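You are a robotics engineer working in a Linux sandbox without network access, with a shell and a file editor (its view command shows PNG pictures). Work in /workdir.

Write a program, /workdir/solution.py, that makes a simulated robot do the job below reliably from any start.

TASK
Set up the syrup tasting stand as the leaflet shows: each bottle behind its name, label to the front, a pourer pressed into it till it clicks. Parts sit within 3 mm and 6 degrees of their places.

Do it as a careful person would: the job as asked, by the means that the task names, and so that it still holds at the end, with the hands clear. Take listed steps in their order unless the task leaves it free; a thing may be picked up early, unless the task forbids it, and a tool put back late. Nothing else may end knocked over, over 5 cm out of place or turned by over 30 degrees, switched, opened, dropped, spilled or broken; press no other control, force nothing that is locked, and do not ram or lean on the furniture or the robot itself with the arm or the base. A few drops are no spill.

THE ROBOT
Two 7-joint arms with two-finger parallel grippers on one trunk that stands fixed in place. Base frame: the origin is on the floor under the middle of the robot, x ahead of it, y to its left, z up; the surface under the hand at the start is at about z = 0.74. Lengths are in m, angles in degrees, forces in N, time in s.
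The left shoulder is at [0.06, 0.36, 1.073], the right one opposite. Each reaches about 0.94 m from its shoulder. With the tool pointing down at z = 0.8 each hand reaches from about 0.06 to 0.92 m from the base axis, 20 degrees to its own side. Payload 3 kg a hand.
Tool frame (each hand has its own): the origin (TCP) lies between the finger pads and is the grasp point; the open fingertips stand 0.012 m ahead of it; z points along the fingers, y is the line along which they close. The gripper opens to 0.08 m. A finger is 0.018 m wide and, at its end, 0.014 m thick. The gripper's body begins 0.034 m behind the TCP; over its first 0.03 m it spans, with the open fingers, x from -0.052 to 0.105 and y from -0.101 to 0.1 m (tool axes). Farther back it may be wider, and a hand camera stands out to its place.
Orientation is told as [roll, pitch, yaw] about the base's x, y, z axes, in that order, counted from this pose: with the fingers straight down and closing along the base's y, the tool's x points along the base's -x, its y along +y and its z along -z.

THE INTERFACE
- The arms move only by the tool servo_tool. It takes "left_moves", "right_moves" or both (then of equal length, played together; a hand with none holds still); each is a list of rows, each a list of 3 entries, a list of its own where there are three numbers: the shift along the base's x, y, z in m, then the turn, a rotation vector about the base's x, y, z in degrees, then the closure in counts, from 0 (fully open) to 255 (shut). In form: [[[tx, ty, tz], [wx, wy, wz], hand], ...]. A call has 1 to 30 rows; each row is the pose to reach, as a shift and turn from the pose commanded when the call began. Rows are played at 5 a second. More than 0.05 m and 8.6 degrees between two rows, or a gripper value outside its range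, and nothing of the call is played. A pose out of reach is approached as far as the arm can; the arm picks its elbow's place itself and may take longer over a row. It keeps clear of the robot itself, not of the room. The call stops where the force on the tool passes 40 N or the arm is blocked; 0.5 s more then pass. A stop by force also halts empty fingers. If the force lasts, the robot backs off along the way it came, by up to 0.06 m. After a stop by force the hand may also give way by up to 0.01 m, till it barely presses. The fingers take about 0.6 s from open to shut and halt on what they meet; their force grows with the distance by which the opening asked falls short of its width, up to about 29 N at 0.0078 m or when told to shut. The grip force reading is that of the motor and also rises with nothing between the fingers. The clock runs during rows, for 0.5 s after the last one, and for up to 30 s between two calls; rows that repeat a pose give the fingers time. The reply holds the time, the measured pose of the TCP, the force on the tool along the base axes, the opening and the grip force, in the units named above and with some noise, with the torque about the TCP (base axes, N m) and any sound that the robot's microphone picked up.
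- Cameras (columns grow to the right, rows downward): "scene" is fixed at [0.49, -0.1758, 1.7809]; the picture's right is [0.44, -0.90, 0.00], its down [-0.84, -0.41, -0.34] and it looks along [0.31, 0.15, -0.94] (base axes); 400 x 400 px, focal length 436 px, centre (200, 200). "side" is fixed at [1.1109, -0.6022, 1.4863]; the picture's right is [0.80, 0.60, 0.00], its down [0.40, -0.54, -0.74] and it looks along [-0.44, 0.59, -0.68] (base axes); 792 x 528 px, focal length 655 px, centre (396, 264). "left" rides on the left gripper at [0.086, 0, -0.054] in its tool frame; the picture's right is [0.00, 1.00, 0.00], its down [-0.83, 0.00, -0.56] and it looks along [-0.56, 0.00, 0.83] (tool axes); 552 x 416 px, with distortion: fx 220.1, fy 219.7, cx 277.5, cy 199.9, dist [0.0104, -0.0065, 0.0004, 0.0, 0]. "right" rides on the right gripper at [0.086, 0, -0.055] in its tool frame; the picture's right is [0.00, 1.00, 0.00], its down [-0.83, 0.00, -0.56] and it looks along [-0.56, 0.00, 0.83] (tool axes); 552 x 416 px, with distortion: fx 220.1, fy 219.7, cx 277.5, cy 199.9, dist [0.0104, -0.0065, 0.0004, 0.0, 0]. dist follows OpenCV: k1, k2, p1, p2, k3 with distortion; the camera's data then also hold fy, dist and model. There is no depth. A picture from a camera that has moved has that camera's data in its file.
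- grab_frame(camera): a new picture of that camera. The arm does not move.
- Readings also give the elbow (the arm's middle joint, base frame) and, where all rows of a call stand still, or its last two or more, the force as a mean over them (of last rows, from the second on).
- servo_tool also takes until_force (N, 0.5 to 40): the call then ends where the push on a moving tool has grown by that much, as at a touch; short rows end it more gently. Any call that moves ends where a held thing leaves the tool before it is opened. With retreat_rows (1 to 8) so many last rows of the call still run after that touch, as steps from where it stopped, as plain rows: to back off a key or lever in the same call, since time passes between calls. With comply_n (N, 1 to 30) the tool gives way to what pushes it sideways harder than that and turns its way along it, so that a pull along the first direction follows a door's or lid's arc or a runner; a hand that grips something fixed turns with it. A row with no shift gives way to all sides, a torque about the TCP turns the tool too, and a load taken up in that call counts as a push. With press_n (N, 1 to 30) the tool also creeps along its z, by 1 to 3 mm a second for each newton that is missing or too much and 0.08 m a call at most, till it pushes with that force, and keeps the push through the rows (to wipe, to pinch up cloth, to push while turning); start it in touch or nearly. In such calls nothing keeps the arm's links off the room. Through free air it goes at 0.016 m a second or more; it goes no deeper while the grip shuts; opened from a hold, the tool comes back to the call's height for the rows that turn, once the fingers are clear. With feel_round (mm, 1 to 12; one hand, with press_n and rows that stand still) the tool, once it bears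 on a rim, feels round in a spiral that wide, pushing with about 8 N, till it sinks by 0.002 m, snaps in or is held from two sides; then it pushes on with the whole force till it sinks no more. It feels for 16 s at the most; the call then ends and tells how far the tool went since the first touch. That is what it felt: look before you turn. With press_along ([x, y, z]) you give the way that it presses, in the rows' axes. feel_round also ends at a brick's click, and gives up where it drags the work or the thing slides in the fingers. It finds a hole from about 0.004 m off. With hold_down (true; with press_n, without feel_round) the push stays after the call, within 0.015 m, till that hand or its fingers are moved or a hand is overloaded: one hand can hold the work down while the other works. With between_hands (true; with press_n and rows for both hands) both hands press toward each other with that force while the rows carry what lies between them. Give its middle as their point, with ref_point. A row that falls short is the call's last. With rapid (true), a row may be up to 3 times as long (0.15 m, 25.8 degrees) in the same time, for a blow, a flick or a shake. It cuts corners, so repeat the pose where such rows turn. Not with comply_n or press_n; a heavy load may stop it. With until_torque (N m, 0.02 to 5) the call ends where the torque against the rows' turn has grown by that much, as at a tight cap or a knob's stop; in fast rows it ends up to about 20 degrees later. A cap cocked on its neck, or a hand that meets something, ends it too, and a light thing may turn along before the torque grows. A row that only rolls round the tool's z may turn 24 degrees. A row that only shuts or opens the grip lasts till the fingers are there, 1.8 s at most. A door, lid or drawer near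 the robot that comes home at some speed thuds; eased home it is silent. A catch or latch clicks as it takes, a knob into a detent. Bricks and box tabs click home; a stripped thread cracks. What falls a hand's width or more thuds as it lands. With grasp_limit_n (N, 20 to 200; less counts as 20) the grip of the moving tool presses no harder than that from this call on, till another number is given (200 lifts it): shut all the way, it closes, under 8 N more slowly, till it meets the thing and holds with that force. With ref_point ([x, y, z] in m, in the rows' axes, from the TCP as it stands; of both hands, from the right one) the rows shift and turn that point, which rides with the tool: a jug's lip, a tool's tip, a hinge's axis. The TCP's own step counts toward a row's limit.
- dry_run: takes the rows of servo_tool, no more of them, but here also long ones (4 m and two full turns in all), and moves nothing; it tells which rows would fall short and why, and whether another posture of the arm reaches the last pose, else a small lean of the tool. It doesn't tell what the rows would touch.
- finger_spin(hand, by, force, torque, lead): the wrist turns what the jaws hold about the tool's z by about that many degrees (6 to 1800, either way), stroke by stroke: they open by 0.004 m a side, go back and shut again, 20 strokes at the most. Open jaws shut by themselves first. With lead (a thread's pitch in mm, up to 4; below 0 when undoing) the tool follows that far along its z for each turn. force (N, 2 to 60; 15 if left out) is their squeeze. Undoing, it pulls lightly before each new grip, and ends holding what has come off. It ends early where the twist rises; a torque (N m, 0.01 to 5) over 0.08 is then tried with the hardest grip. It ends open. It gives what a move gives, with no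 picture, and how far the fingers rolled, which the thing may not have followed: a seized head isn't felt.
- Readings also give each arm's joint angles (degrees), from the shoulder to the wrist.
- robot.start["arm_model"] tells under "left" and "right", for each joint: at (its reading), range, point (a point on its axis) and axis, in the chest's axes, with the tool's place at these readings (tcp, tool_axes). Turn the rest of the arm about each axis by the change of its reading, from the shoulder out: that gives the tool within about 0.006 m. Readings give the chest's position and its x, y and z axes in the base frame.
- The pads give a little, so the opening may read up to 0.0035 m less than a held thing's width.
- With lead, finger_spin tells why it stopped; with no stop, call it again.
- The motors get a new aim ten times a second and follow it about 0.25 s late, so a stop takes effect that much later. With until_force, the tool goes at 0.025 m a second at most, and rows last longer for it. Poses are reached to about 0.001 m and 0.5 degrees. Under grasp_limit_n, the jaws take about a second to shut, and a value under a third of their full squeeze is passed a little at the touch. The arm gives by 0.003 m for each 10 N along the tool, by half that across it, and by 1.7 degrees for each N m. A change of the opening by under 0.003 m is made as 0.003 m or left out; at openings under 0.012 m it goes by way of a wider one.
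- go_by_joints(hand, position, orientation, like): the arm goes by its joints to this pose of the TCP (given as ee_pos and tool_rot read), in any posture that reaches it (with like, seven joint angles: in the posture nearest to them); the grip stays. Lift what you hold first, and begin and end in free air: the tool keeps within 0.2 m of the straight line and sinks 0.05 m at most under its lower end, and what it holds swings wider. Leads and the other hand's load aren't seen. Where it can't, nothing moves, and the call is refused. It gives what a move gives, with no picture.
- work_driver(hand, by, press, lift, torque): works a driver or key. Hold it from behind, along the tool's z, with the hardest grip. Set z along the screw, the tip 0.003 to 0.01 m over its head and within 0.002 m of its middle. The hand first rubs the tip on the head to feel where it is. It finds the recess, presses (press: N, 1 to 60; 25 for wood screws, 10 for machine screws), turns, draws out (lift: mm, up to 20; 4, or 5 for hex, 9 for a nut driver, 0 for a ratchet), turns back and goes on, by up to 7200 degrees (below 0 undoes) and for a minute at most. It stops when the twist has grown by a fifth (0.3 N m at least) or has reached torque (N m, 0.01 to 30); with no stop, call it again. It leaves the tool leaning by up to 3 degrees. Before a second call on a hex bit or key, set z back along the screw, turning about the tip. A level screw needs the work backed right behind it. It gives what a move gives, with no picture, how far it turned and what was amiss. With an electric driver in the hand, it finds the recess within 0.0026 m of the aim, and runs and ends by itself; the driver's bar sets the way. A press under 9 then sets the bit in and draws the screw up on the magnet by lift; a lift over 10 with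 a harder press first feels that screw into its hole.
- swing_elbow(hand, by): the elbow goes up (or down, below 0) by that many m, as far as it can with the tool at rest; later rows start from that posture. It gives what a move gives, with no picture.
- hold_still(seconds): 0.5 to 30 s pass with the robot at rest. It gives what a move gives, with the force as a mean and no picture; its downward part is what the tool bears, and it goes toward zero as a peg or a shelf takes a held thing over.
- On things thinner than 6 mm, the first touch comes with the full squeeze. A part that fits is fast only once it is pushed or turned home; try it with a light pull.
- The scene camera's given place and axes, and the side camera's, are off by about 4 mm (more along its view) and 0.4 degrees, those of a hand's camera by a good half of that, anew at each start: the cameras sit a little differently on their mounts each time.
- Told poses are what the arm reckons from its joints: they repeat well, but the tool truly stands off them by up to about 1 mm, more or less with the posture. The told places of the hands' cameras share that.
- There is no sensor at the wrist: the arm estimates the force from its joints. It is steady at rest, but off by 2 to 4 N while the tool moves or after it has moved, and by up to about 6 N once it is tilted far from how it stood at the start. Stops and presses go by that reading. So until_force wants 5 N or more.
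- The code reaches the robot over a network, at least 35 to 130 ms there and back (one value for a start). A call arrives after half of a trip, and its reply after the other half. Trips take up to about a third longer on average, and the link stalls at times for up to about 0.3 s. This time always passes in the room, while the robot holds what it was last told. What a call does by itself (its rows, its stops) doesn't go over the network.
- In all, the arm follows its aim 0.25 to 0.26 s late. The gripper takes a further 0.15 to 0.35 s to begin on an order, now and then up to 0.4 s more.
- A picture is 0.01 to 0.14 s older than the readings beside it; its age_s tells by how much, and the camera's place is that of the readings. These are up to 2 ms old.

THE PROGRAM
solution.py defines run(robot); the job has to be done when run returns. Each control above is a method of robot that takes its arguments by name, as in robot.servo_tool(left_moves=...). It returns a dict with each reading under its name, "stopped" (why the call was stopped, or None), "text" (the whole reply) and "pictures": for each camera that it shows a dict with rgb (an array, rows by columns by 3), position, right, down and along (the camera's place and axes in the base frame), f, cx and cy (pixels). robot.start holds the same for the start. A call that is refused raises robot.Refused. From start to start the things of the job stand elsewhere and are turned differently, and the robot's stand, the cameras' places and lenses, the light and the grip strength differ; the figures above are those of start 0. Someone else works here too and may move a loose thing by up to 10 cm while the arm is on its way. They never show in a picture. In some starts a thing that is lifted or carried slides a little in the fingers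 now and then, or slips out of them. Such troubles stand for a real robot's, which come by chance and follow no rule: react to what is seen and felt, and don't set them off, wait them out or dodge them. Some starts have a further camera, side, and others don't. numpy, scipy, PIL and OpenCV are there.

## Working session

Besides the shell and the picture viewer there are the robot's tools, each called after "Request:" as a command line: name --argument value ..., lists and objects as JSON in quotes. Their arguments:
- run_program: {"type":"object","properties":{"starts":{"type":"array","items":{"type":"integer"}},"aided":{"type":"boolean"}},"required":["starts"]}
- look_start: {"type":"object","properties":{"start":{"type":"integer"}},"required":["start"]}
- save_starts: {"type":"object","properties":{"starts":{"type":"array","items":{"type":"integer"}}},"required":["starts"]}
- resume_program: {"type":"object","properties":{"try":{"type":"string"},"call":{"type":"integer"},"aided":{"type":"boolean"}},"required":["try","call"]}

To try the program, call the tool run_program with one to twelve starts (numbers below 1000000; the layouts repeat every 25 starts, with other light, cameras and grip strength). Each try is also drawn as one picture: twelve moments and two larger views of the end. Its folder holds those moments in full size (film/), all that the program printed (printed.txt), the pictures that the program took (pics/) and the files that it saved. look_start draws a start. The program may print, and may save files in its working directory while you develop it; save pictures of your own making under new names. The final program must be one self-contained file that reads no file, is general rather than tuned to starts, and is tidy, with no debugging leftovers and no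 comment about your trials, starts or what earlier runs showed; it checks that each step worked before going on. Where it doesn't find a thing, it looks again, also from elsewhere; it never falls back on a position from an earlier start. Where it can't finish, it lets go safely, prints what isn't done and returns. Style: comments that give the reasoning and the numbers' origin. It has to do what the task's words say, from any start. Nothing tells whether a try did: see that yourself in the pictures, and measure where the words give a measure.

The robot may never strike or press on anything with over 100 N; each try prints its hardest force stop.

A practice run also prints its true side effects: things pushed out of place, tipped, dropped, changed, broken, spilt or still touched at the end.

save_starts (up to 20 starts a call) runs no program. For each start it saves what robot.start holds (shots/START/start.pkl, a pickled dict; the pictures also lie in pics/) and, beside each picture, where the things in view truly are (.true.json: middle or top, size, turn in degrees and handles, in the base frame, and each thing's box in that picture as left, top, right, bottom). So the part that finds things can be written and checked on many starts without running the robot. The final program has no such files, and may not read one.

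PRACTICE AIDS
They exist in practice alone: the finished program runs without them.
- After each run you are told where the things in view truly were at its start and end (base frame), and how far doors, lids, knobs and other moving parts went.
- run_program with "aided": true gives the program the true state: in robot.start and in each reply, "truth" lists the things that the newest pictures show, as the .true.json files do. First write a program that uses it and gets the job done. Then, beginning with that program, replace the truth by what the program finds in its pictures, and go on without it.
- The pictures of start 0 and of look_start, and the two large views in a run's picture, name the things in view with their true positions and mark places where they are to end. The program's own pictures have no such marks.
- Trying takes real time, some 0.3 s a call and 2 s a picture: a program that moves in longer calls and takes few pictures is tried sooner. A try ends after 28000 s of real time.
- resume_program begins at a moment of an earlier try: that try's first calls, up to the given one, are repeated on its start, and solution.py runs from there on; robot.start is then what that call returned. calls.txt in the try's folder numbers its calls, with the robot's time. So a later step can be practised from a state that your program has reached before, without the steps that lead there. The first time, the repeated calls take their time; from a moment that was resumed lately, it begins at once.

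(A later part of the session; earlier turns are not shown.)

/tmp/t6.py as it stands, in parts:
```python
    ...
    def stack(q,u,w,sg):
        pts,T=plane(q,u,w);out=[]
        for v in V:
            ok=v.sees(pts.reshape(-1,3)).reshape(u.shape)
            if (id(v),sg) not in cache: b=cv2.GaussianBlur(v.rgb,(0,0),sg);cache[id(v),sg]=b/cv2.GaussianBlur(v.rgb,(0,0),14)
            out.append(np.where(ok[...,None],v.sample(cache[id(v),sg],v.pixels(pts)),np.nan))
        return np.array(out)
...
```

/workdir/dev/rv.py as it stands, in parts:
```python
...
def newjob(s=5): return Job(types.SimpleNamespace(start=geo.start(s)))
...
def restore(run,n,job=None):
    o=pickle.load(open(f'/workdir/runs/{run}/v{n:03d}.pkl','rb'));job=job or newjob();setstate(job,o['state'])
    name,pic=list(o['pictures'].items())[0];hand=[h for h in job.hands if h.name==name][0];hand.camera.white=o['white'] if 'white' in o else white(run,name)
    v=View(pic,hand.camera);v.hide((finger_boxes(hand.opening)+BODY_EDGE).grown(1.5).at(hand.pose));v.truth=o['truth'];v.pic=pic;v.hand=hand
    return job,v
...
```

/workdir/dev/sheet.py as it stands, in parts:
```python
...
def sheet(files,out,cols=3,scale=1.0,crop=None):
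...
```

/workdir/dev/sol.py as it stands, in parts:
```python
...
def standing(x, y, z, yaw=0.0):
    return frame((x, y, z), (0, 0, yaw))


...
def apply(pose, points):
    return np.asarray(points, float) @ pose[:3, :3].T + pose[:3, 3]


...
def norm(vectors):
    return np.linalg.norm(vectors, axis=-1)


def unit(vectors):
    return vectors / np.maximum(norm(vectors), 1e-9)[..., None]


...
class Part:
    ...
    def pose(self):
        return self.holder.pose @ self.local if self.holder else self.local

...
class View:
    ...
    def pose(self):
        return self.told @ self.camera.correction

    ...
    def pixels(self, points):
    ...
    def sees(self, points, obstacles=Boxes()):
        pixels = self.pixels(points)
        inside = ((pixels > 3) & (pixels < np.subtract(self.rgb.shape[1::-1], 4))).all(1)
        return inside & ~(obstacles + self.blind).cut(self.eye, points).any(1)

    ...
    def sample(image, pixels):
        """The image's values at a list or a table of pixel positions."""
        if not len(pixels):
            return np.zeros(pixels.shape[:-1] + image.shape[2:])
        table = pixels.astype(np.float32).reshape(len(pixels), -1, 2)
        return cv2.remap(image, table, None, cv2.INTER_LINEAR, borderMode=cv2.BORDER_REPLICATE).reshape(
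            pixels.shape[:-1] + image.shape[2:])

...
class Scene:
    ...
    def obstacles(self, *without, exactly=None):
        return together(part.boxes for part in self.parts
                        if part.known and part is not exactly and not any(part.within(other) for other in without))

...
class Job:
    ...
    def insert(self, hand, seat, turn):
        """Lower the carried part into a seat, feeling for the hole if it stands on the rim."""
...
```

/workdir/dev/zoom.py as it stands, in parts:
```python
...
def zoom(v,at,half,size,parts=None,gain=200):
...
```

```bash
cd /workdir && cat dev/tail.py dev/resume.py dev/rv.py dev/zoom.py dev/build.py dev/ed.py dev/lg.py; ls runs; ls
```

```text
# ======== development logging (not part of the final program)
import pickle as _pk, time as _time, traceback as _tb, functools as _ft
np.set_printoptions(precision=1, suppress=True, linewidth=220)
_LOG = open('log.txt', 'w'); _S = dict(n=0, depth=0, clock=0, truth={}, calls=0, job=None)
def L(*a): print(f"[{_S['calls']:4d} {_S['clock']:6.1f}]", '  ' * _S['depth'], *a, file=_LOG, flush=True)
def _p(pose): return f'({pose[0,3]:.1f},{pose[1,3]:.1f},{pose[2,3]:.1f} y{yaw_of(pose):.1f} l{lean_of(pose):.1f})'
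def _t(pose): return _p(pose @ TOOL_DOWN)
def _name(a):
    if isinstance(a, Part): return a.name
    if isinstance(a, Seat): return a.name
    if isinstance(a, Grasp): return f'G{_t(a.hold)}w{a.width}'
    if isinstance(a, Move): return f'{a.hand.name} {a.part.name} {_name(a.grasp)} turn {a.turn} cost {a.cost:.1f}'
    if isinstance(a, np.ndarray) and a.shape == (4, 4): return _t(a) if a[2, 2] < 0 else _p(a)
    if isinstance(a, (bool, int, float, str, np.floating, np.bool_)) or a is None: return str(a)
    return '.'
def _wrap(cls, name):
    if not hasattr(cls, name): return
    f = getattr(cls, name)
    def g(self, *a, **k):
        L(name, *map(_name, a)); _S['depth'] += 1; t = _time.process_time()
        try:
            r = f(self, *a, **k)
            if r is not None and _name(r) != '.' or _time.process_time() - t > 3: L('=', _name(r), f'{_time.process_time()-t:.1f}s')
            return r
        except Setback as e:
            L('!', e); raise
        finally: _S['depth'] -= 1
    setattr(cls, name, g)
for _n in [n for n in vars(Job) if not n.startswith('_') and n not in ('travel', 'step', 'lookers', 'look_from', 'sweep')]: _wrap(Job, _n)
for _n in ('find', 'read_label'): _wrap(Scene, _n)
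for _n in ('base_way', 'put_away', 'make_room', 'detour'): _wrap(Planner, _n)
_KEY = {'base': 'stand base', 'drip grid': 'drip grid', 'pourer': 'syrup pourer', 'post': 'sign post', 'sign': 'tasting sign'}
def _true(part):
    key = _KEY.get(part.name, part.name.split()[0] + ' taster' if 'bottle' in part.name else part.name)
    T = [t for t in _S['truth'] if key in t['name']]
    if not T: return ''
    c = part.shape.boxes.corners().reshape(-1, 3); mid = apply(part.pose, [0, 0, (c[:, 2].max() + c[:, 2].min()) / 2])
    t = min(T, key=lambda t: norm(1000 * np.array(t['centre']) - mid))
    return f"{mid - 1000 * np.array(t['centre'])} l{lean_of(part.pose):.0f} {wrap(yaw_of(part.pose) - t['yaw']):.1f} t{t.get('tilt', 0)}"
def _draw(v, parts):
    im = cv2.resize(np.clip(v.rgb[..., ::-1] * 200, 0, 255).astype(np.uint8), None, fx=2, fy=2, interpolation=cv2.INTER_CUBIC)
    parts = [p for p in parts if p.known]
    for p in parts:
        pts, g, off, cl = v.edges(p, together(o.boxes.grown(1) for o in parts if o is not p), 2)
        for uv, o, c in zip(v.pixels(pts), off, cl):
            col = (0, 255, 0) if abs(o) < 1 and c > .3 else (0, 0, 255) if c > .3 else (255, 128, 0)
            cv2.circle(im, tuple(int(round(x * 16)) for x in (uv + .5) * 2 - .5), 12, col, -1, cv2.LINE_AA, 4)
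    return np.ascontiguousarray(im[::-1, ::-1])
def _state():
    job = _S['job']; P = job.scene.parts; H = P + [h.jaws for h in job.hands]
    seats = [s for st in job.planner.steps for s in st]
    return dict(parts=[(p.name, p.local, H.index(p.holder) if p.holder else None, p.lost, seats.index(p.seat) if p.seat in seats else None) for p in P],
                hands=[(h.local, h.jaws.local, h.opening, P.index(h.load) if h.load else None, h.camera.correction, h.camera.information) for h in job.hands],
                unread=[P.index(b) for b in job.scene.unread if b in P], edge=job.scene.front_edge)
_fit = fit
def fit(views, parts, loose, *a, **k):
    before = {p: p.pose for p in loose}
    r = _fit(views, parts, loose, *a, **k)
    if parts[0].name != 'pads':
        def one(p):
            d = inverse(before[p]) @ p.pose; n, s = np.array([r[q] for q in r if q.within(p)] or [(0, 0)]).T
            q = _S['job'].hands[0].load or _S['job'].hands[1].load if p.name == 'jaws' else p
            return f'{p.name} d{d[:3,3]}{rotation_vector(d)} n{n.sum():.0f} s{n @ s / max(1, n.sum()):.2f} E{_true(q)}' if n.sum() else ''
        L(f'fit {len(views)}v #{getattr(views[-1], "n", "")}:', *[f"\n{' ' * 22}{s}" if len(loose) > 1 else s for s in map(one, loose) if s])
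    return r
_look = Hand.look
def _look2(self):
    v = _look(self); v.n = _S['n'] = _S['n'] + 1
    pic = _S['last']['pictures'][self.name]
    _pk.dump(dict(pictures={self.name: pic}, truth=_S['truth'], state=_state(), white=self.camera.white), open(f'v{v.n:03d}.pkl', 'wb'))
    L(f'look #{v.n} {self.name} {_t(self.pose)} open {self.opening:.1f}')
    return v
Hand.look = _look2
class _Robot:
    def __init__(self, r): self._r = r; self.start = r.start; self.Refused = r.Refused
    def __getattr__(self, n):
        f = getattr(self._r, n)
        def g(**k):
            r = f(**k); _S['calls'] += 1; _S['last'] = r; _S['clock'] = r.get('clock', _S['clock'])
            if n == 'grab_frame': _S['truth'] = r.get('truth') or []
            elif n not in ('dry_run', 'hold_still'):
                h = k.get('hand') or ('left' if 'left_moves' in k else 'right'); rows = k.get(h + '_moves', [])
                L(f"> {n[:5]} {h[0]} {len(rows)}r", {a: b for a, b in k.items() if 'moves' not in a and a != 'hand'} or '', 1000 * np.array(r[h + '_ee_pos']), np.array(r[h + '_tool_rot']),
                  'F', np.array(r[h + '_force']), f"w{1000 * r[h + '_grip_width']:.1f}", 'q', np.round(r[h + '_joint angles']).astype(int), r['stopped'] or '',
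                  *[l for l in r['text'].splitlines() if l.startswith('heard')])
                if 'press_n' in k or n == 'swing_elbow' and not _S.get('swung'): _S['swung'] = _S.get('swung') or n == 'swing_elbow'; L('TEXT', ' | '.join(l for l in r['text'].splitlines() if not l.startswith(('left_', 'right_', 'chest', 'clock'))))
            return r
        return g
_init = Job.__init__
def _init2(self, robot): _init(self, robot); _S['job'] = self
Job.__init__ = _init2
_run = run
def run(robot):
    try: _run(_Robot(robot))
    except Exception: L(_tb.format_exc()); print(_tb.format_exc()[-600:])
    L('end'); _pk.dump(_state(), open('end.pkl', 'wb'))
_RES = None; _DROP = dict(seed=0, p={}, most=9, stop=None, collect=False)
_play = Hand.play
def _play2(self, poses, **k):
    if self.load and self.load.name in _DROP.get('armed', {}) and not k:
        pts = np.array([self.aim, *poses])[:, :3, 3]; way = np.cumsum(norm(np.diff(pts, axis=0))); left = _DROP['armed'][self.load.name]
        if way[-1] < left: _DROP['armed'][self.load.name] -= way[-1]
        else:
            del _DROP['armed'][self.load.name]; i = max(0, int((way < left).sum()) - 2); poses = (poses + poses[-1:] * 5)[i - min(i, 16):i + 5] if i <= 16 else None
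            wide = int(255 * (1 - min(80, self.opening + 7) / 80))
            if poses:
                rows = [[((q - self.aim)[:3, 3] / 1000).tolist(), rotation_vector(q @ inverse(self.aim)).tolist(), 255 if j < i else wide] for j, q in enumerate(poses)]
                L('DROP', self.load.name); self._read(self.robot.servo_tool(**{f'{self.name}_moves': rows})); start = self.aim; self.aim = self.pose
                self._read(self.robot.servo_tool(**{f'{self.name}_moves': [[[0, 0, 0], [0, 0, 0], 255]]})); self._slipped(poses[max(0, len(poses) - 4)])
            return False
    return _play(self, poses, **k)
Hand.play = _play2
_take = Job.take
def _take2(self, hand, part, grasp):
    _DROP.setdefault('rng', np.random.default_rng(_DROP['seed'])); r = _DROP['rng']; _DROP['armed'] = {}; key = part.name.split()[-1]
    astray = part in self.scene.astray(); goal = _take(self, hand, part, grasp); n = _DROP.setdefault('n', collections.Counter())
    if not astray and r.random() < _DROP['p'].get(key, 0) and n[part] < _DROP.get('each', 1):
        n[part] += 1; far = norm((part.pose - self.scene.base.pose)[:2, 3]) + 150
        _DROP['armed'][part.name] = _DROP.get('at') or (r.uniform(25, 70) if r.random() < .35 else r.uniform(70, far))
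    return goal
Job.take = _take2
_step = Job.step
def _step2(self):
    if _DROP['stop'] and sum(p.seat is not None for p in self.scene.kit) >= _DROP['stop'] and not self.scene.astray(): return False
    if _DROP['collect'] and (lost := [p for p in self.scene.kit if p.lost]):
        V = []
        for _ in range(2): self.find_near(lost[0], V); lost[0].lost = True
        self.review(); return False
    return _step(self)
Job.step = _step2
def _init3(self, robot):
    if _RES:
        robot.start = {**_RES['start'], **robot.hold_still(seconds=0.5)}
    _init2(self, robot)
    if _RES:
        pool = list(self.scene.parts); P = []; A = lambda x: None if x is None else np.array(x)
        for n, *_ in _RES['parts']: P.append(next(q for q in pool if q.name == n)); pool.remove(P[-1])
        seats = [s for x in self.planner.steps for s in x]; H = P + [h.jaws for h in self.hands]
        for p, (n, l, h, lost, seat) in zip(P, _RES['parts']):
            p.local, p.holder, p.lost, p.seat = A(l), None if h is None else H[h], lost, None if seat is None else seats[seat]
            if seat is not None or p.nominal is None: p.nominal = p.local
        for h, (l, j, o, ld, c, i), w in zip(self.hands, _RES['hands'], _RES['white']):
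            h.camera.correction, h.camera.information, h.camera.white = A(c), A(i), np.float32(w); h.jaws.local = A(j); h.load = None if ld is None else P[ld]
            if h.load: h.asked = 0
        self.scene.unread = {P[k] for k in _RES['unread']}; self.scene.front_edge = _RES['edge']
        if self.scene.bottles[0].seat: self.base_spot = self.scene.base.pose
Job.__init__ = _init3
"""resume.py RUN step seed p [opts]: builds solution.py that goes on from the inspection after that many steps (0 = survey only), with practice drops"""
import sys,re,base64,zlib,subprocess;sys.path.insert(0,'/workdir/dev')
from rv import *
run,step,seed,p=sys.argv[1],sys.argv[2],int(sys.argv[3]),sys.argv[4]
log=open(f'/workdir/runs/{run}/log.txt').read().splitlines()
looks=[(int(m[1]),int(m[2])) for l in log if (m:=re.match(r'\[ *(\d+) .*look #(\d+)',l))]
for call,n in looks:
    o=pickle.load(open(f'/workdir/runs/{run}/v{n:03d}.pkl','rb'));st=o['state']
    if (n==int(step[1:]) if step[0]=='n' else sum(q[4] is not None for q in st['parts'])==int(step) and all(h[3] is None for h in st['hands']) and st['edge'] and not any(q[3] for q in st['parts']) and not st['unread']): break
else: raise SystemExit('no such moment')
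st['white']=[white(run,h) for h in('left','right')];st['start']={k:geo.start(0)[k] for k in('arm_model','chest position')}
def plain(x): return x.tolist() if isinstance(x,(np.ndarray,np.generic)) else [plain(y) for y in x] if isinstance(x,(list,tuple)) else {k:plain(y) for k,y in x.items()} if isinstance(x,dict) else x
open('/tmp/res.py','w').write(f"_RES = {plain(st)!r}\n_DROP.update(seed={seed}, p={p})\n"+''.join(a+'\n' for a in sys.argv[5:]))
subprocess.run(['python3','/workdir/dev/build.py','/workdir/dev/tail.py','/tmp/res.py']);print(run,'call',call)
"""restore a logged view: job, view = restore('011_start5', 28)"""
import sys;sys.path.insert(0,'/workdir/dev')
from pt import *
import geo,types
def newjob(s=5): return Job(types.SimpleNamespace(start=geo.start(s)))
def setstate(job,st):
    pool=list(job.scene.parts);P=[]
    for n,*_ in st['parts']:
        p=[q for q in pool if q.name==n][0];pool.remove(p);P.append(p)
    H=P+[h.jaws for h in job.hands];seats=[s for x in job.planner.steps for s in x]
    for p,(n,l,h,lost,seat) in zip(P,st['parts']): p.nominal=l if h is not None and (seat is not None or h>=len(P)) or p.nominal is None else p.nominal;p.local,p.holder,p.lost,p.seat=l,None if h is None else H[h],lost,None if seat is None else seats[seat]
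    for h,(l,j,o,ld,c,i) in zip(job.hands,st['hands']): h.aim=h.local=l;h.jaws.local=j;h.opening=o;h.load=None if ld is None else P[ld];h.camera.correction=c;h.camera.information=i
    job.scene.unread={P[k] for k in st['unread']};job.scene.front_edge=st['edge']
_W={}
def white(run,name):
    if (run,name) not in _W:
        o=pickle.load(open(f'/workdir/runs/{run}/v{1 if name=="left" else 6:03d}.pkl','rb'));c=Camera(1,1);View(o['pictures'][name],c);_W[run,name]=c.white
    return _W[run,name]
def restore(run,n,job=None):
    o=pickle.load(open(f'/workdir/runs/{run}/v{n:03d}.pkl','rb'));job=job or newjob();setstate(job,o['state'])
    name,pic=list(o['pictures'].items())[0];hand=[h for h in job.hands if h.name==name][0];hand.camera.white=o['white'] if 'white' in o else white(run,name)
    v=View(pic,hand.camera);v.hide((finger_boxes(hand.opening)+BODY_EDGE).grown(1.5).at(hand.pose));v.truth=o['truth'];v.pic=pic;v.hand=hand
    return job,v
if __name__=='__main__':
    out,cols,scale=sys.argv[1],int(sys.argv[2]),float(sys.argv[3]);ims=[]
    for a in sys.argv[4:]:
        if not a.isdigit(): run=a;continue
        job,v=restore(run,int(a));ims.append(draw(v,job.scene.parts,2))
    sheet(ims,out,cols,scale/2)
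"""zoom.py out half scale cols x,y,z RUN n n ... : crops round a world point; suffix 'o' on n draws the overlay"""
import sys;sys.path.insert(0,'/workdir/dev')
from rv import *
def zoom(v,at,half,size,parts=None,gain=200):
    at=np.array(at,float);c=v.pixels(at);r=half*v.focal[0]/((at-v.eye)@v.pose[:3,2]);k=size/(2*r)
    M=np.array([[-k,0,size/2+k*c[0]],[0,-k,size/2+k*c[1]]])
    im=cv2.warpAffine(np.clip(v.rgb[...,::-1]*gain,0,255).astype(np.uint8),M,(size,size),flags=cv2.INTER_CUBIC)
    for p in parts or ():
        pts,g,off,cl=v.edges(p,together(o.boxes.grown(1) for o in v.all if o is not p and o.known),2)
        for uv,o,q in zip(v.pixels(pts),off,cl):
            cv2.circle(im,tuple(int(x*16) for x in M@(*uv,1)),20,(0,255,0) if abs(o)<1 and q>.3 else (0,0,255) if q>.3 else (255,128,0),-1,cv2.LINE_AA,4)
    return im
if __name__=='__main__':
    out,half,size,cols=sys.argv[1],*map(int,sys.argv[2:5]);ims=[]
    for a in sys.argv[5:]:
        if ',' in a: at=eval(a);continue
        if '_' in a: run=a;continue
        job,v=restore(run,int(a.rstrip('o')));v.all=job.scene.parts
        ims.append(zoom(v,at,half,size,[p for p in v.all if p.known] if a.endswith('o') else None))
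    sheet(ims,out,cols,1)
import glob,sys
def source(): return ''.join(open(f).read() for f in sorted(glob.glob('/workdir/src/*.py')))
def build(extra=''):
    open('/workdir/dev/sol.py','w').write(source())
if __name__=='__main__':
    build()
    open('/workdir/solution.py','w').write(source().rstrip()+'\n'+''.join('\n\n'+open(f).read() for f in sys.argv[1:]))
import glob
def sub(a,b,n=1):
    hits=[f for f in sorted(glob.glob('/workdir/src/*.py')) if a in open(f).read()]
    assert len(hits)==1,(len(hits),a)
    s=open(hits[0]).read();assert n==0 or s.count(a)==n,(s.count(a),a);open(hits[0],'w').write(s.replace(a,b))
def cut(a,b,new):
    """replace from a up to (not including) b"""
    hits=[f for f in sorted(glob.glob('/workdir/src/*.py')) if a in open(f).read()]
    assert len(hits)==1,(len(hits),a)
    s=open(hits[0]).read();assert s.count(a)==1,a;i=s.index(a);j=s.index(b,i+1) if b else len(s);open(hits[0],'w').write(s[:i]+new+s[j:])
"""lg.py LOG from to [mode]  mode: s = drop plain travel rows and far parts"""
import sys,re
f,a,b=sys.argv[1],int(sys.argv[2]),int(sys.argv[3]);pat=sys.argv[4] if len(sys.argv)>4 else None
n=0
for l in open(f if f.endswith('txt') else f'/workdir/runs/{f}/log.txt'):
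    m=re.match(r'\[ *(\d+) ',l)
    if m:n=int(m[1])
    if a<=n<=b and (not pat or re.search(pat,l)):
        l=re.sub(r'^\[ *(\d+) +[\d.]+\] *',r'\1 ',l.rstrip());l=re.sub(r' +',' ',l);l=l.replace('[ ','[').replace(' ]',']').replace('-0. ','0 ').replace('0. ','0 ').replace("{'until_force': ",'{').replace('> servo','>')
        if not (pat and 'q' in pat.split('|')): l=re.sub(r' q \[[^\]]*\]','',l)
        print(l[:260])
002_start1
004_start0
005_start1
006_start0
007_start5
008_start5
009_start0
009_start1
009_start11
009_start12
009_start13
009_start16
009_start2
009_start3
009_start4
009_start6
009_start8
009_start9
010_start10
010_start5
011_start10
011_start5
012_start0
012_start10
012_start5
012_start7
013_start0
013_start10
013_start3
013_start4
013_start5
013_start7
014_start25
014_start26
014_start27
014_start29
014_start30
014_start31
014_start33
014_start34
014_start36
014_start37
014_start43
014_start44
015_start0
015_start31
015_start33
015_start37
015_start43
015_start44
016_start33
017_start29
dev
pics
runs
shots
solution.py
src
src_014
start0
v
```

```bash
cd /workdir && cat dev/pt.py | head -70; python3 dev/zoom.py v/a.png 70 450 4 610,-335,771 016_start33 90 99 109 110 && python3 dev/lg.py 016_start33 0 2000 'Setback|!|DROP|slip' | head -30
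```

```text
import sys;sys.path.insert(0,'/workdir/dev')
import build;build.build()
import sol
from sol import *
import pickle,time,glob
from sheet import sheet
np.set_printoptions(precision=2,suppress=True,linewidth=200)
MOUNT={'left':(85.5,0,-54.3),'right':(85.6,0,-55.5)}
def tool_from_pic(p,h):
    Ct=np.array([[0,1,0],[-0.8268,0,-0.5625],[-0.5625,0,0.8268]]).T
    R=np.array([p['right'],p['down'],p['along']]).T@Ct.T
    T=np.eye(4);T[:3,:3]=R;T[:3,3]=1000*p['position']-R@MOUNT[h];return T
def blind(tool,opening):
    return (finger_boxes(opening)+BODY_EDGE).grown(1.5).at(tool)
def load(f,cams,opening=80):
    o=pickle.load(open(f,'rb'));h,p=list(o['pictures'].items())[0]
    v=View(p,cams[h]);v.hide(blind(tool_from_pic(p,h),opening) if h in MOUNT else Boxes());v.truth=o.get('truth');v.name=h;v.pic=p
    if h in MOUNT: v.tool=tool_from_pic(p,h)
    return v
def newcams(): return {'left':Camera(2.5,.25),'right':Camera(2.5,.25),'scene':Camera(5,.4),'side':Camera(5,.4)}
def shape_of(n):
    if 'bottle' in n: return bottle_shape(n.split()[0])
    return {'tasting stand base':base_shape,'sign post':post_shape,'drip grid':grid_shape,'tasting sign':sign_shape,'syrup pourer':pourer_shape,
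     'pourer block':lambda:wooden_block(140,90,20),'sign rest':lambda:wooden_block(120,44,20),'post block':lambda:wooden_block(130,50,24)}[n]()
def true_parts(views):
    T={}
    for v in views:
        for t in v.truth: T[t['name'],tuple(np.round(t['centre'],2))]=t
    P=[]
    for t in T.values():
        c=np.array(t['centre'])*1000;z=t['foot_top_z'][0]*1000
        p=Part(t['name'],shape_of(t['name']),standing(c[0],c[1],z,t['yaw']))
        if 'syrup' in t['name']: p.local=p.local@frame((0,.5,0))
        p.true=p.local.copy();P.append(p)
    return P
def draw(v,parts,scale=2,reach=2,only=None,flip=True):
    im=cv2.resize(np.clip(v.rgb[...,::-1]*200,0,255).astype(np.uint8),None,fx=scale,fy=scale,interpolation=cv2.INTER_CUBIC)
    parts=[p for p in parts if p.known]
    for p in only or parts:
        pts,g,off,cl=v.edges(p,together(o.boxes.grown(1) for o in parts if o is not p),reach)
        if not len(pts): continue
        for uv,o,c in zip(v.pixels(pts),off,cl):
            col=(0,255,0) if abs(o)<1 and c>.3 else (0,0,255) if c>.3 else (255,128,0)
            cv2.circle(im,tuple(int(round(x*16)) for x in (uv+.5)*scale-.5),14,col,-1,cv2.LINE_AA,4)
    return np.ascontiguousarray(im[::-1,::-1]) if flip else im
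def survey(s,cams,names='l0 l1 l2 l3 l4 r0 r1 r2 r3 r4'):
    return [load(f'/workdir/runs/009_start{s}/{n}.pkl',cams) for n in names.split()]
STARTS=(0,1,2,3,4,6,8,9,11,12,13,16)
def calibrated(s):
    f=f'/tmp/cal{s}.pkl'
    cams=newcams();V=survey(s,cams);P=true_parts(V);hc=[cams['left'],cams['right']]
    try:
        c,L=pickle.load(open(f,'rb'))
        for a,b in zip(hc,c):a.correction=b
        for p,l in zip(P,L):p.local=l
    except FileNotFoundError:
        fit(V,P,{p:ON_TABLE for p in P},hc,noise=4)
        pickle.dump(([c.correction for c in hc],[p.local for p in P]),open(f,'wb'))
    return cams,V,P
116 ! the base did not slide all the way
116 ! the base did not slide all the way
227 ! the rose bottle slipped out of the fingers
227 ! the rose bottle slipped out of the fingers
248 ! the rose bottle slipped out of the fingers
248 ! the rose bottle slipped out of the fingers
297 ! the rose bottle slid through the fingers
297 ! the rose bottle slid through the fingers
408 ! the pourer slipped out of the fingers
408 ! the pourer slipped out of the fingers
408 ! the pourer slipped out of the fingers
445 ! the fallen pourer cannot be got at
468 ! the fingers did not get hold of the caramel bottle
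468 ! the fingers did not get hold of the caramel bottle
468 ! the fingers did not get hold of the caramel bottle
498 ! the fingers did not get hold of the caramel bottle
498 ! the fingers did not get hold of the caramel bottle
498 ! the fingers did not get hold of the caramel bottle
528 ! the fingers did not get hold of the caramel bottle
528 ! the fingers did not get hold of the caramel bottle
528 ! the fingers did not get hold of the caramel bottle
559 ! the fingers did not get hold of the caramel bottle
559 ! the fingers did not get hold of the caramel bottle
559 ! the fingers did not get hold of the caramel bottle
```

View /workdir/v/a.png

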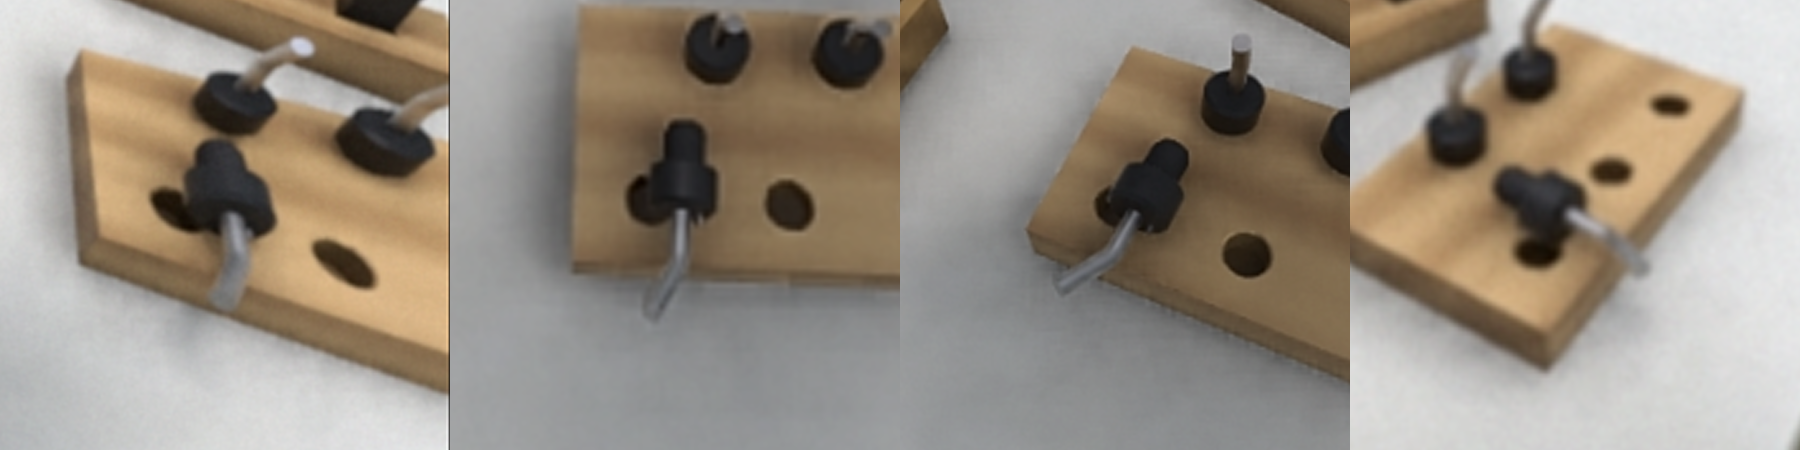

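```bash
cd /workdir && python3 dev/lg.py 014_start29 280 400 'look #|take|measure' | head -40; cat dev/crop.py dev/sheet.py; ls start0/pics
```

```text
293 look #48 left (591.2,17.5,1030.3 y-179.7 l0.2) open 79.9
297 look #49 left (530.9,-10.5,1100.3 y19.6 l0.1) open 79.9
297 take right post G(0.0,0.0,152.0 y90.0 l10.0)w17.5
300 look #50 right (826.4,-206.8,953.8 y6.4 l9.7) open 79.9
306 measure right the right post in its socket
307 look #51 right (684.4,-116.8,940.2 y4.7 l10.3) open 18.1
311 take right post G(0.0,0.0,152.0 y90.0 l10.0)w17.5
313 look #52 right (833.5,-276.9,954.6 y6.6 l10.1) open 79.9
321 measure right the left post in its socket
322 look #53 right (664.6,163.0,940.6 y4.3 l9.9) open 18.1
331 look #54 left (575.4,18.5,982.1 y-179.4 l0.5) open 79.9
334 look #55 left (596.3,102.0,1111.9 y-80.3 l0.4) open 79.9
334 take left sign G(-40.0,0.0,42.0 y0.0 l0.0)w3.5
337 look #56 left (873.4,342.1,867.8 y-69.7 l21.9) open 79.9
339 look #57 left (873.0,340.2,839.4 y-69.8 l22.3) open 79.9
347 measure left the sign in the posts
348 look #58 left (673.0,63.1,987.4 y-85.7 l0.3) open 4.1
355 look #59 left (596.1,102.7,1127.9 y-80.0 l0.1) open 79.9
358 look #60 left (493.2,-24.6,1160.2 y20.1 l20.3) open 79.9
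"""crop.py out x0 y0 x1 y1 scale cols RUN n n ... (in 180-degree-rotated picture coordinates); draws overlay next to plain"""
import sys;sys.path.insert(0,'/workdir/dev')
from rv import *
out=sys.argv[1];x0,y0,x1,y1,sc,cols=map(int,sys.argv[2:8]);ims=[]
for a in sys.argv[8:]:
    if not a.isdigit(): run=a;continue
    job,v=restore(run,int(a));im=draw(v,job.scene.parts,sc);ims.append(im[y0*sc:y1*sc,x0*sc:x1*sc])
sheet(ims,out,cols,1)
import sys,cv2,numpy as np
def sheet(files,out,cols=3,scale=1.0,crop=None):
    ims=[]
    for f in files:
        im=cv2.imread(f) if isinstance(f,str) else f
        if crop: im=im[crop[1]:crop[3],crop[0]:crop[2]]
        im=cv2.resize(im,None,fx=scale,fy=scale,interpolation=cv2.INTER_CUBIC if scale>1 else cv2.INTER_AREA)
        ims.append(im)
    h=max(i.shape[0] for i in ims);w=max(i.shape[1] for i in ims)
    rows=(len(ims)+cols-1)//cols
    S=np.zeros((rows*h,cols*w,3),np.uint8)
    for k,i in enumerate(ims):
        S[k//cols*h:k//cols*h+i.shape[0],k%cols*w:k%cols*w+i.shape[1]]=i
    cv2.imwrite(out,S)
if __name__=='__main__':
    sheet(sys.argv[4:],sys.argv[1],int(sys.argv[2]),float(sys.argv[3]))
000_left.json
000_left.png
000_right.json
000_right.png
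000_scene.json
000_scene.png
000_side.json
000_side.png
```

```bash
cd /workdir && cat > /tmp/a.py <<'E'
import sys;sys.path.insert(0,'/workdir/dev')
from zoom import *
ims=[]
for n in (49,55,56,59):
    job,v=restore('014_start29',n); ims.append(np.ascontiguousarray(np.clip(v.rgb[::-1,::-1,::-1]*200,0,255).astype(np.uint8)))
for n,k in ((50,0),(52,1)):
    job,v=restore('014_start29',n);v.all=job.scene.parts
    p=min(job.scene.posts,key=lambda p:norm(p.pose[:2,3]-v.hand.pose[:2,3]))
    ims.append(zoom(v,apply(p.pose,[0,0,160]),40,416,gain=600))
sheet(ims,'v/a.png',3,1)
E
python3 /tmp/a.py
```

```text
(no output)
```

View /workdir/v/a.png

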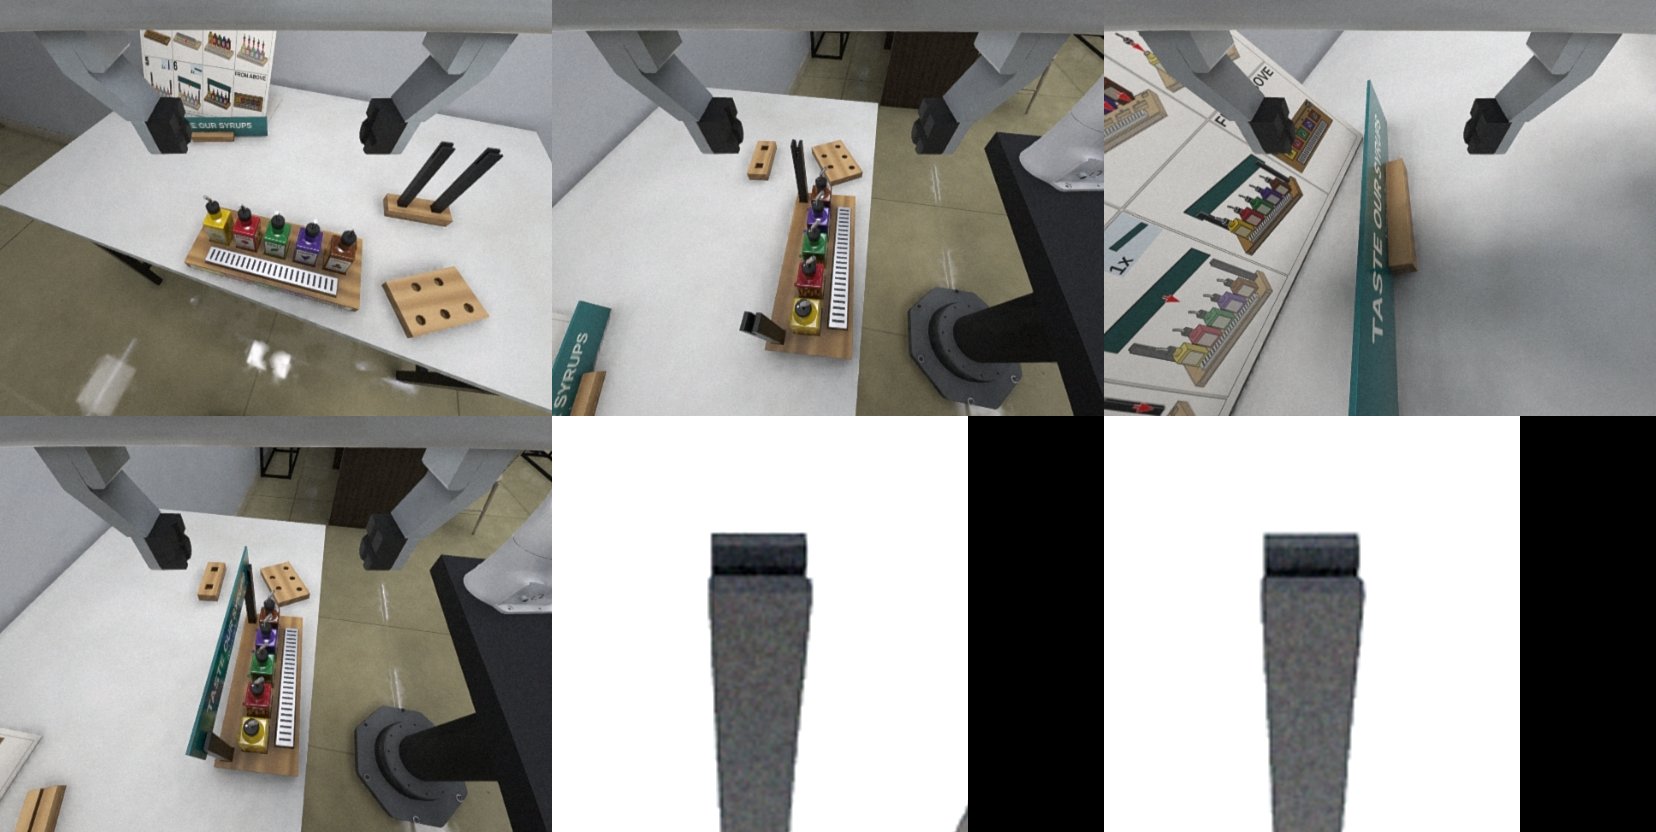

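```bash
cd /workdir && cat > /tmp/a.py <<'E'
import sys;sys.path.insert(0,'/workdir/dev')
from zoom import *
ims=[];prof=[]
job=newjob()
for run in ['014_start25','014_start26','014_start27','014_start29','014_start30','014_start34']:
    N=len(glob.glob(f'runs/{run}/v*.pkl'));best={}
    for n in range(11,N+1):
        job,v=restore(run,n,job);s=job.scene.sign
        if not s.known: continue
        for side in (0,180):
            face=s.pose@standing(0,0,0,side)
            P=apply(face,[(x,-2,30) for x in range(-110,111,20)]);d=v.eye-P.mean(0)
            q=v.sees(P,job.scene.obstacles(s)).mean()**4*(unit(d)@-face[:3,1])/norm(d)**1.5
            if q>best.get(side,(0,))[0]: best[side]=(q,v,face,n)
    for side in (0,180):
        if side not in best: ims.append(np.zeros((130,660,3),np.uint8));continue
        q,v,face,n=best[side]
        G=np.stack(np.meshgrid(np.arange(-165,165,.5),[-2],np.arange(62,-3,-.5),indexing='ij'),-1)[:,0].transpose(1,0,2)
        im=v.sample(v.rgb,v.pixels(apply(face,G)));ims.append(np.ascontiguousarray(np.clip(im[...,::-1]*250,0,255).astype(np.uint8)));print(run,side,n,q*1e4)
sheet(ims,'v/a.png',2,1)
E
python3 /tmp/a.py
```

```text
014_start25 0 60 1.1165039586115968
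014_start25 180 28 0.00016030487368133152
014_start26 0 64 0.9233152239359573
014_start26 180 15 0.421136716266696
014_start27 0 54 1.245729031807196
014_start27 180 24 0.20751261831628728
014_start29 0 57 1.3275248554169483
014_start30 0 57 1.290481063784784
014_start34 0 66 1.143621854382082
```

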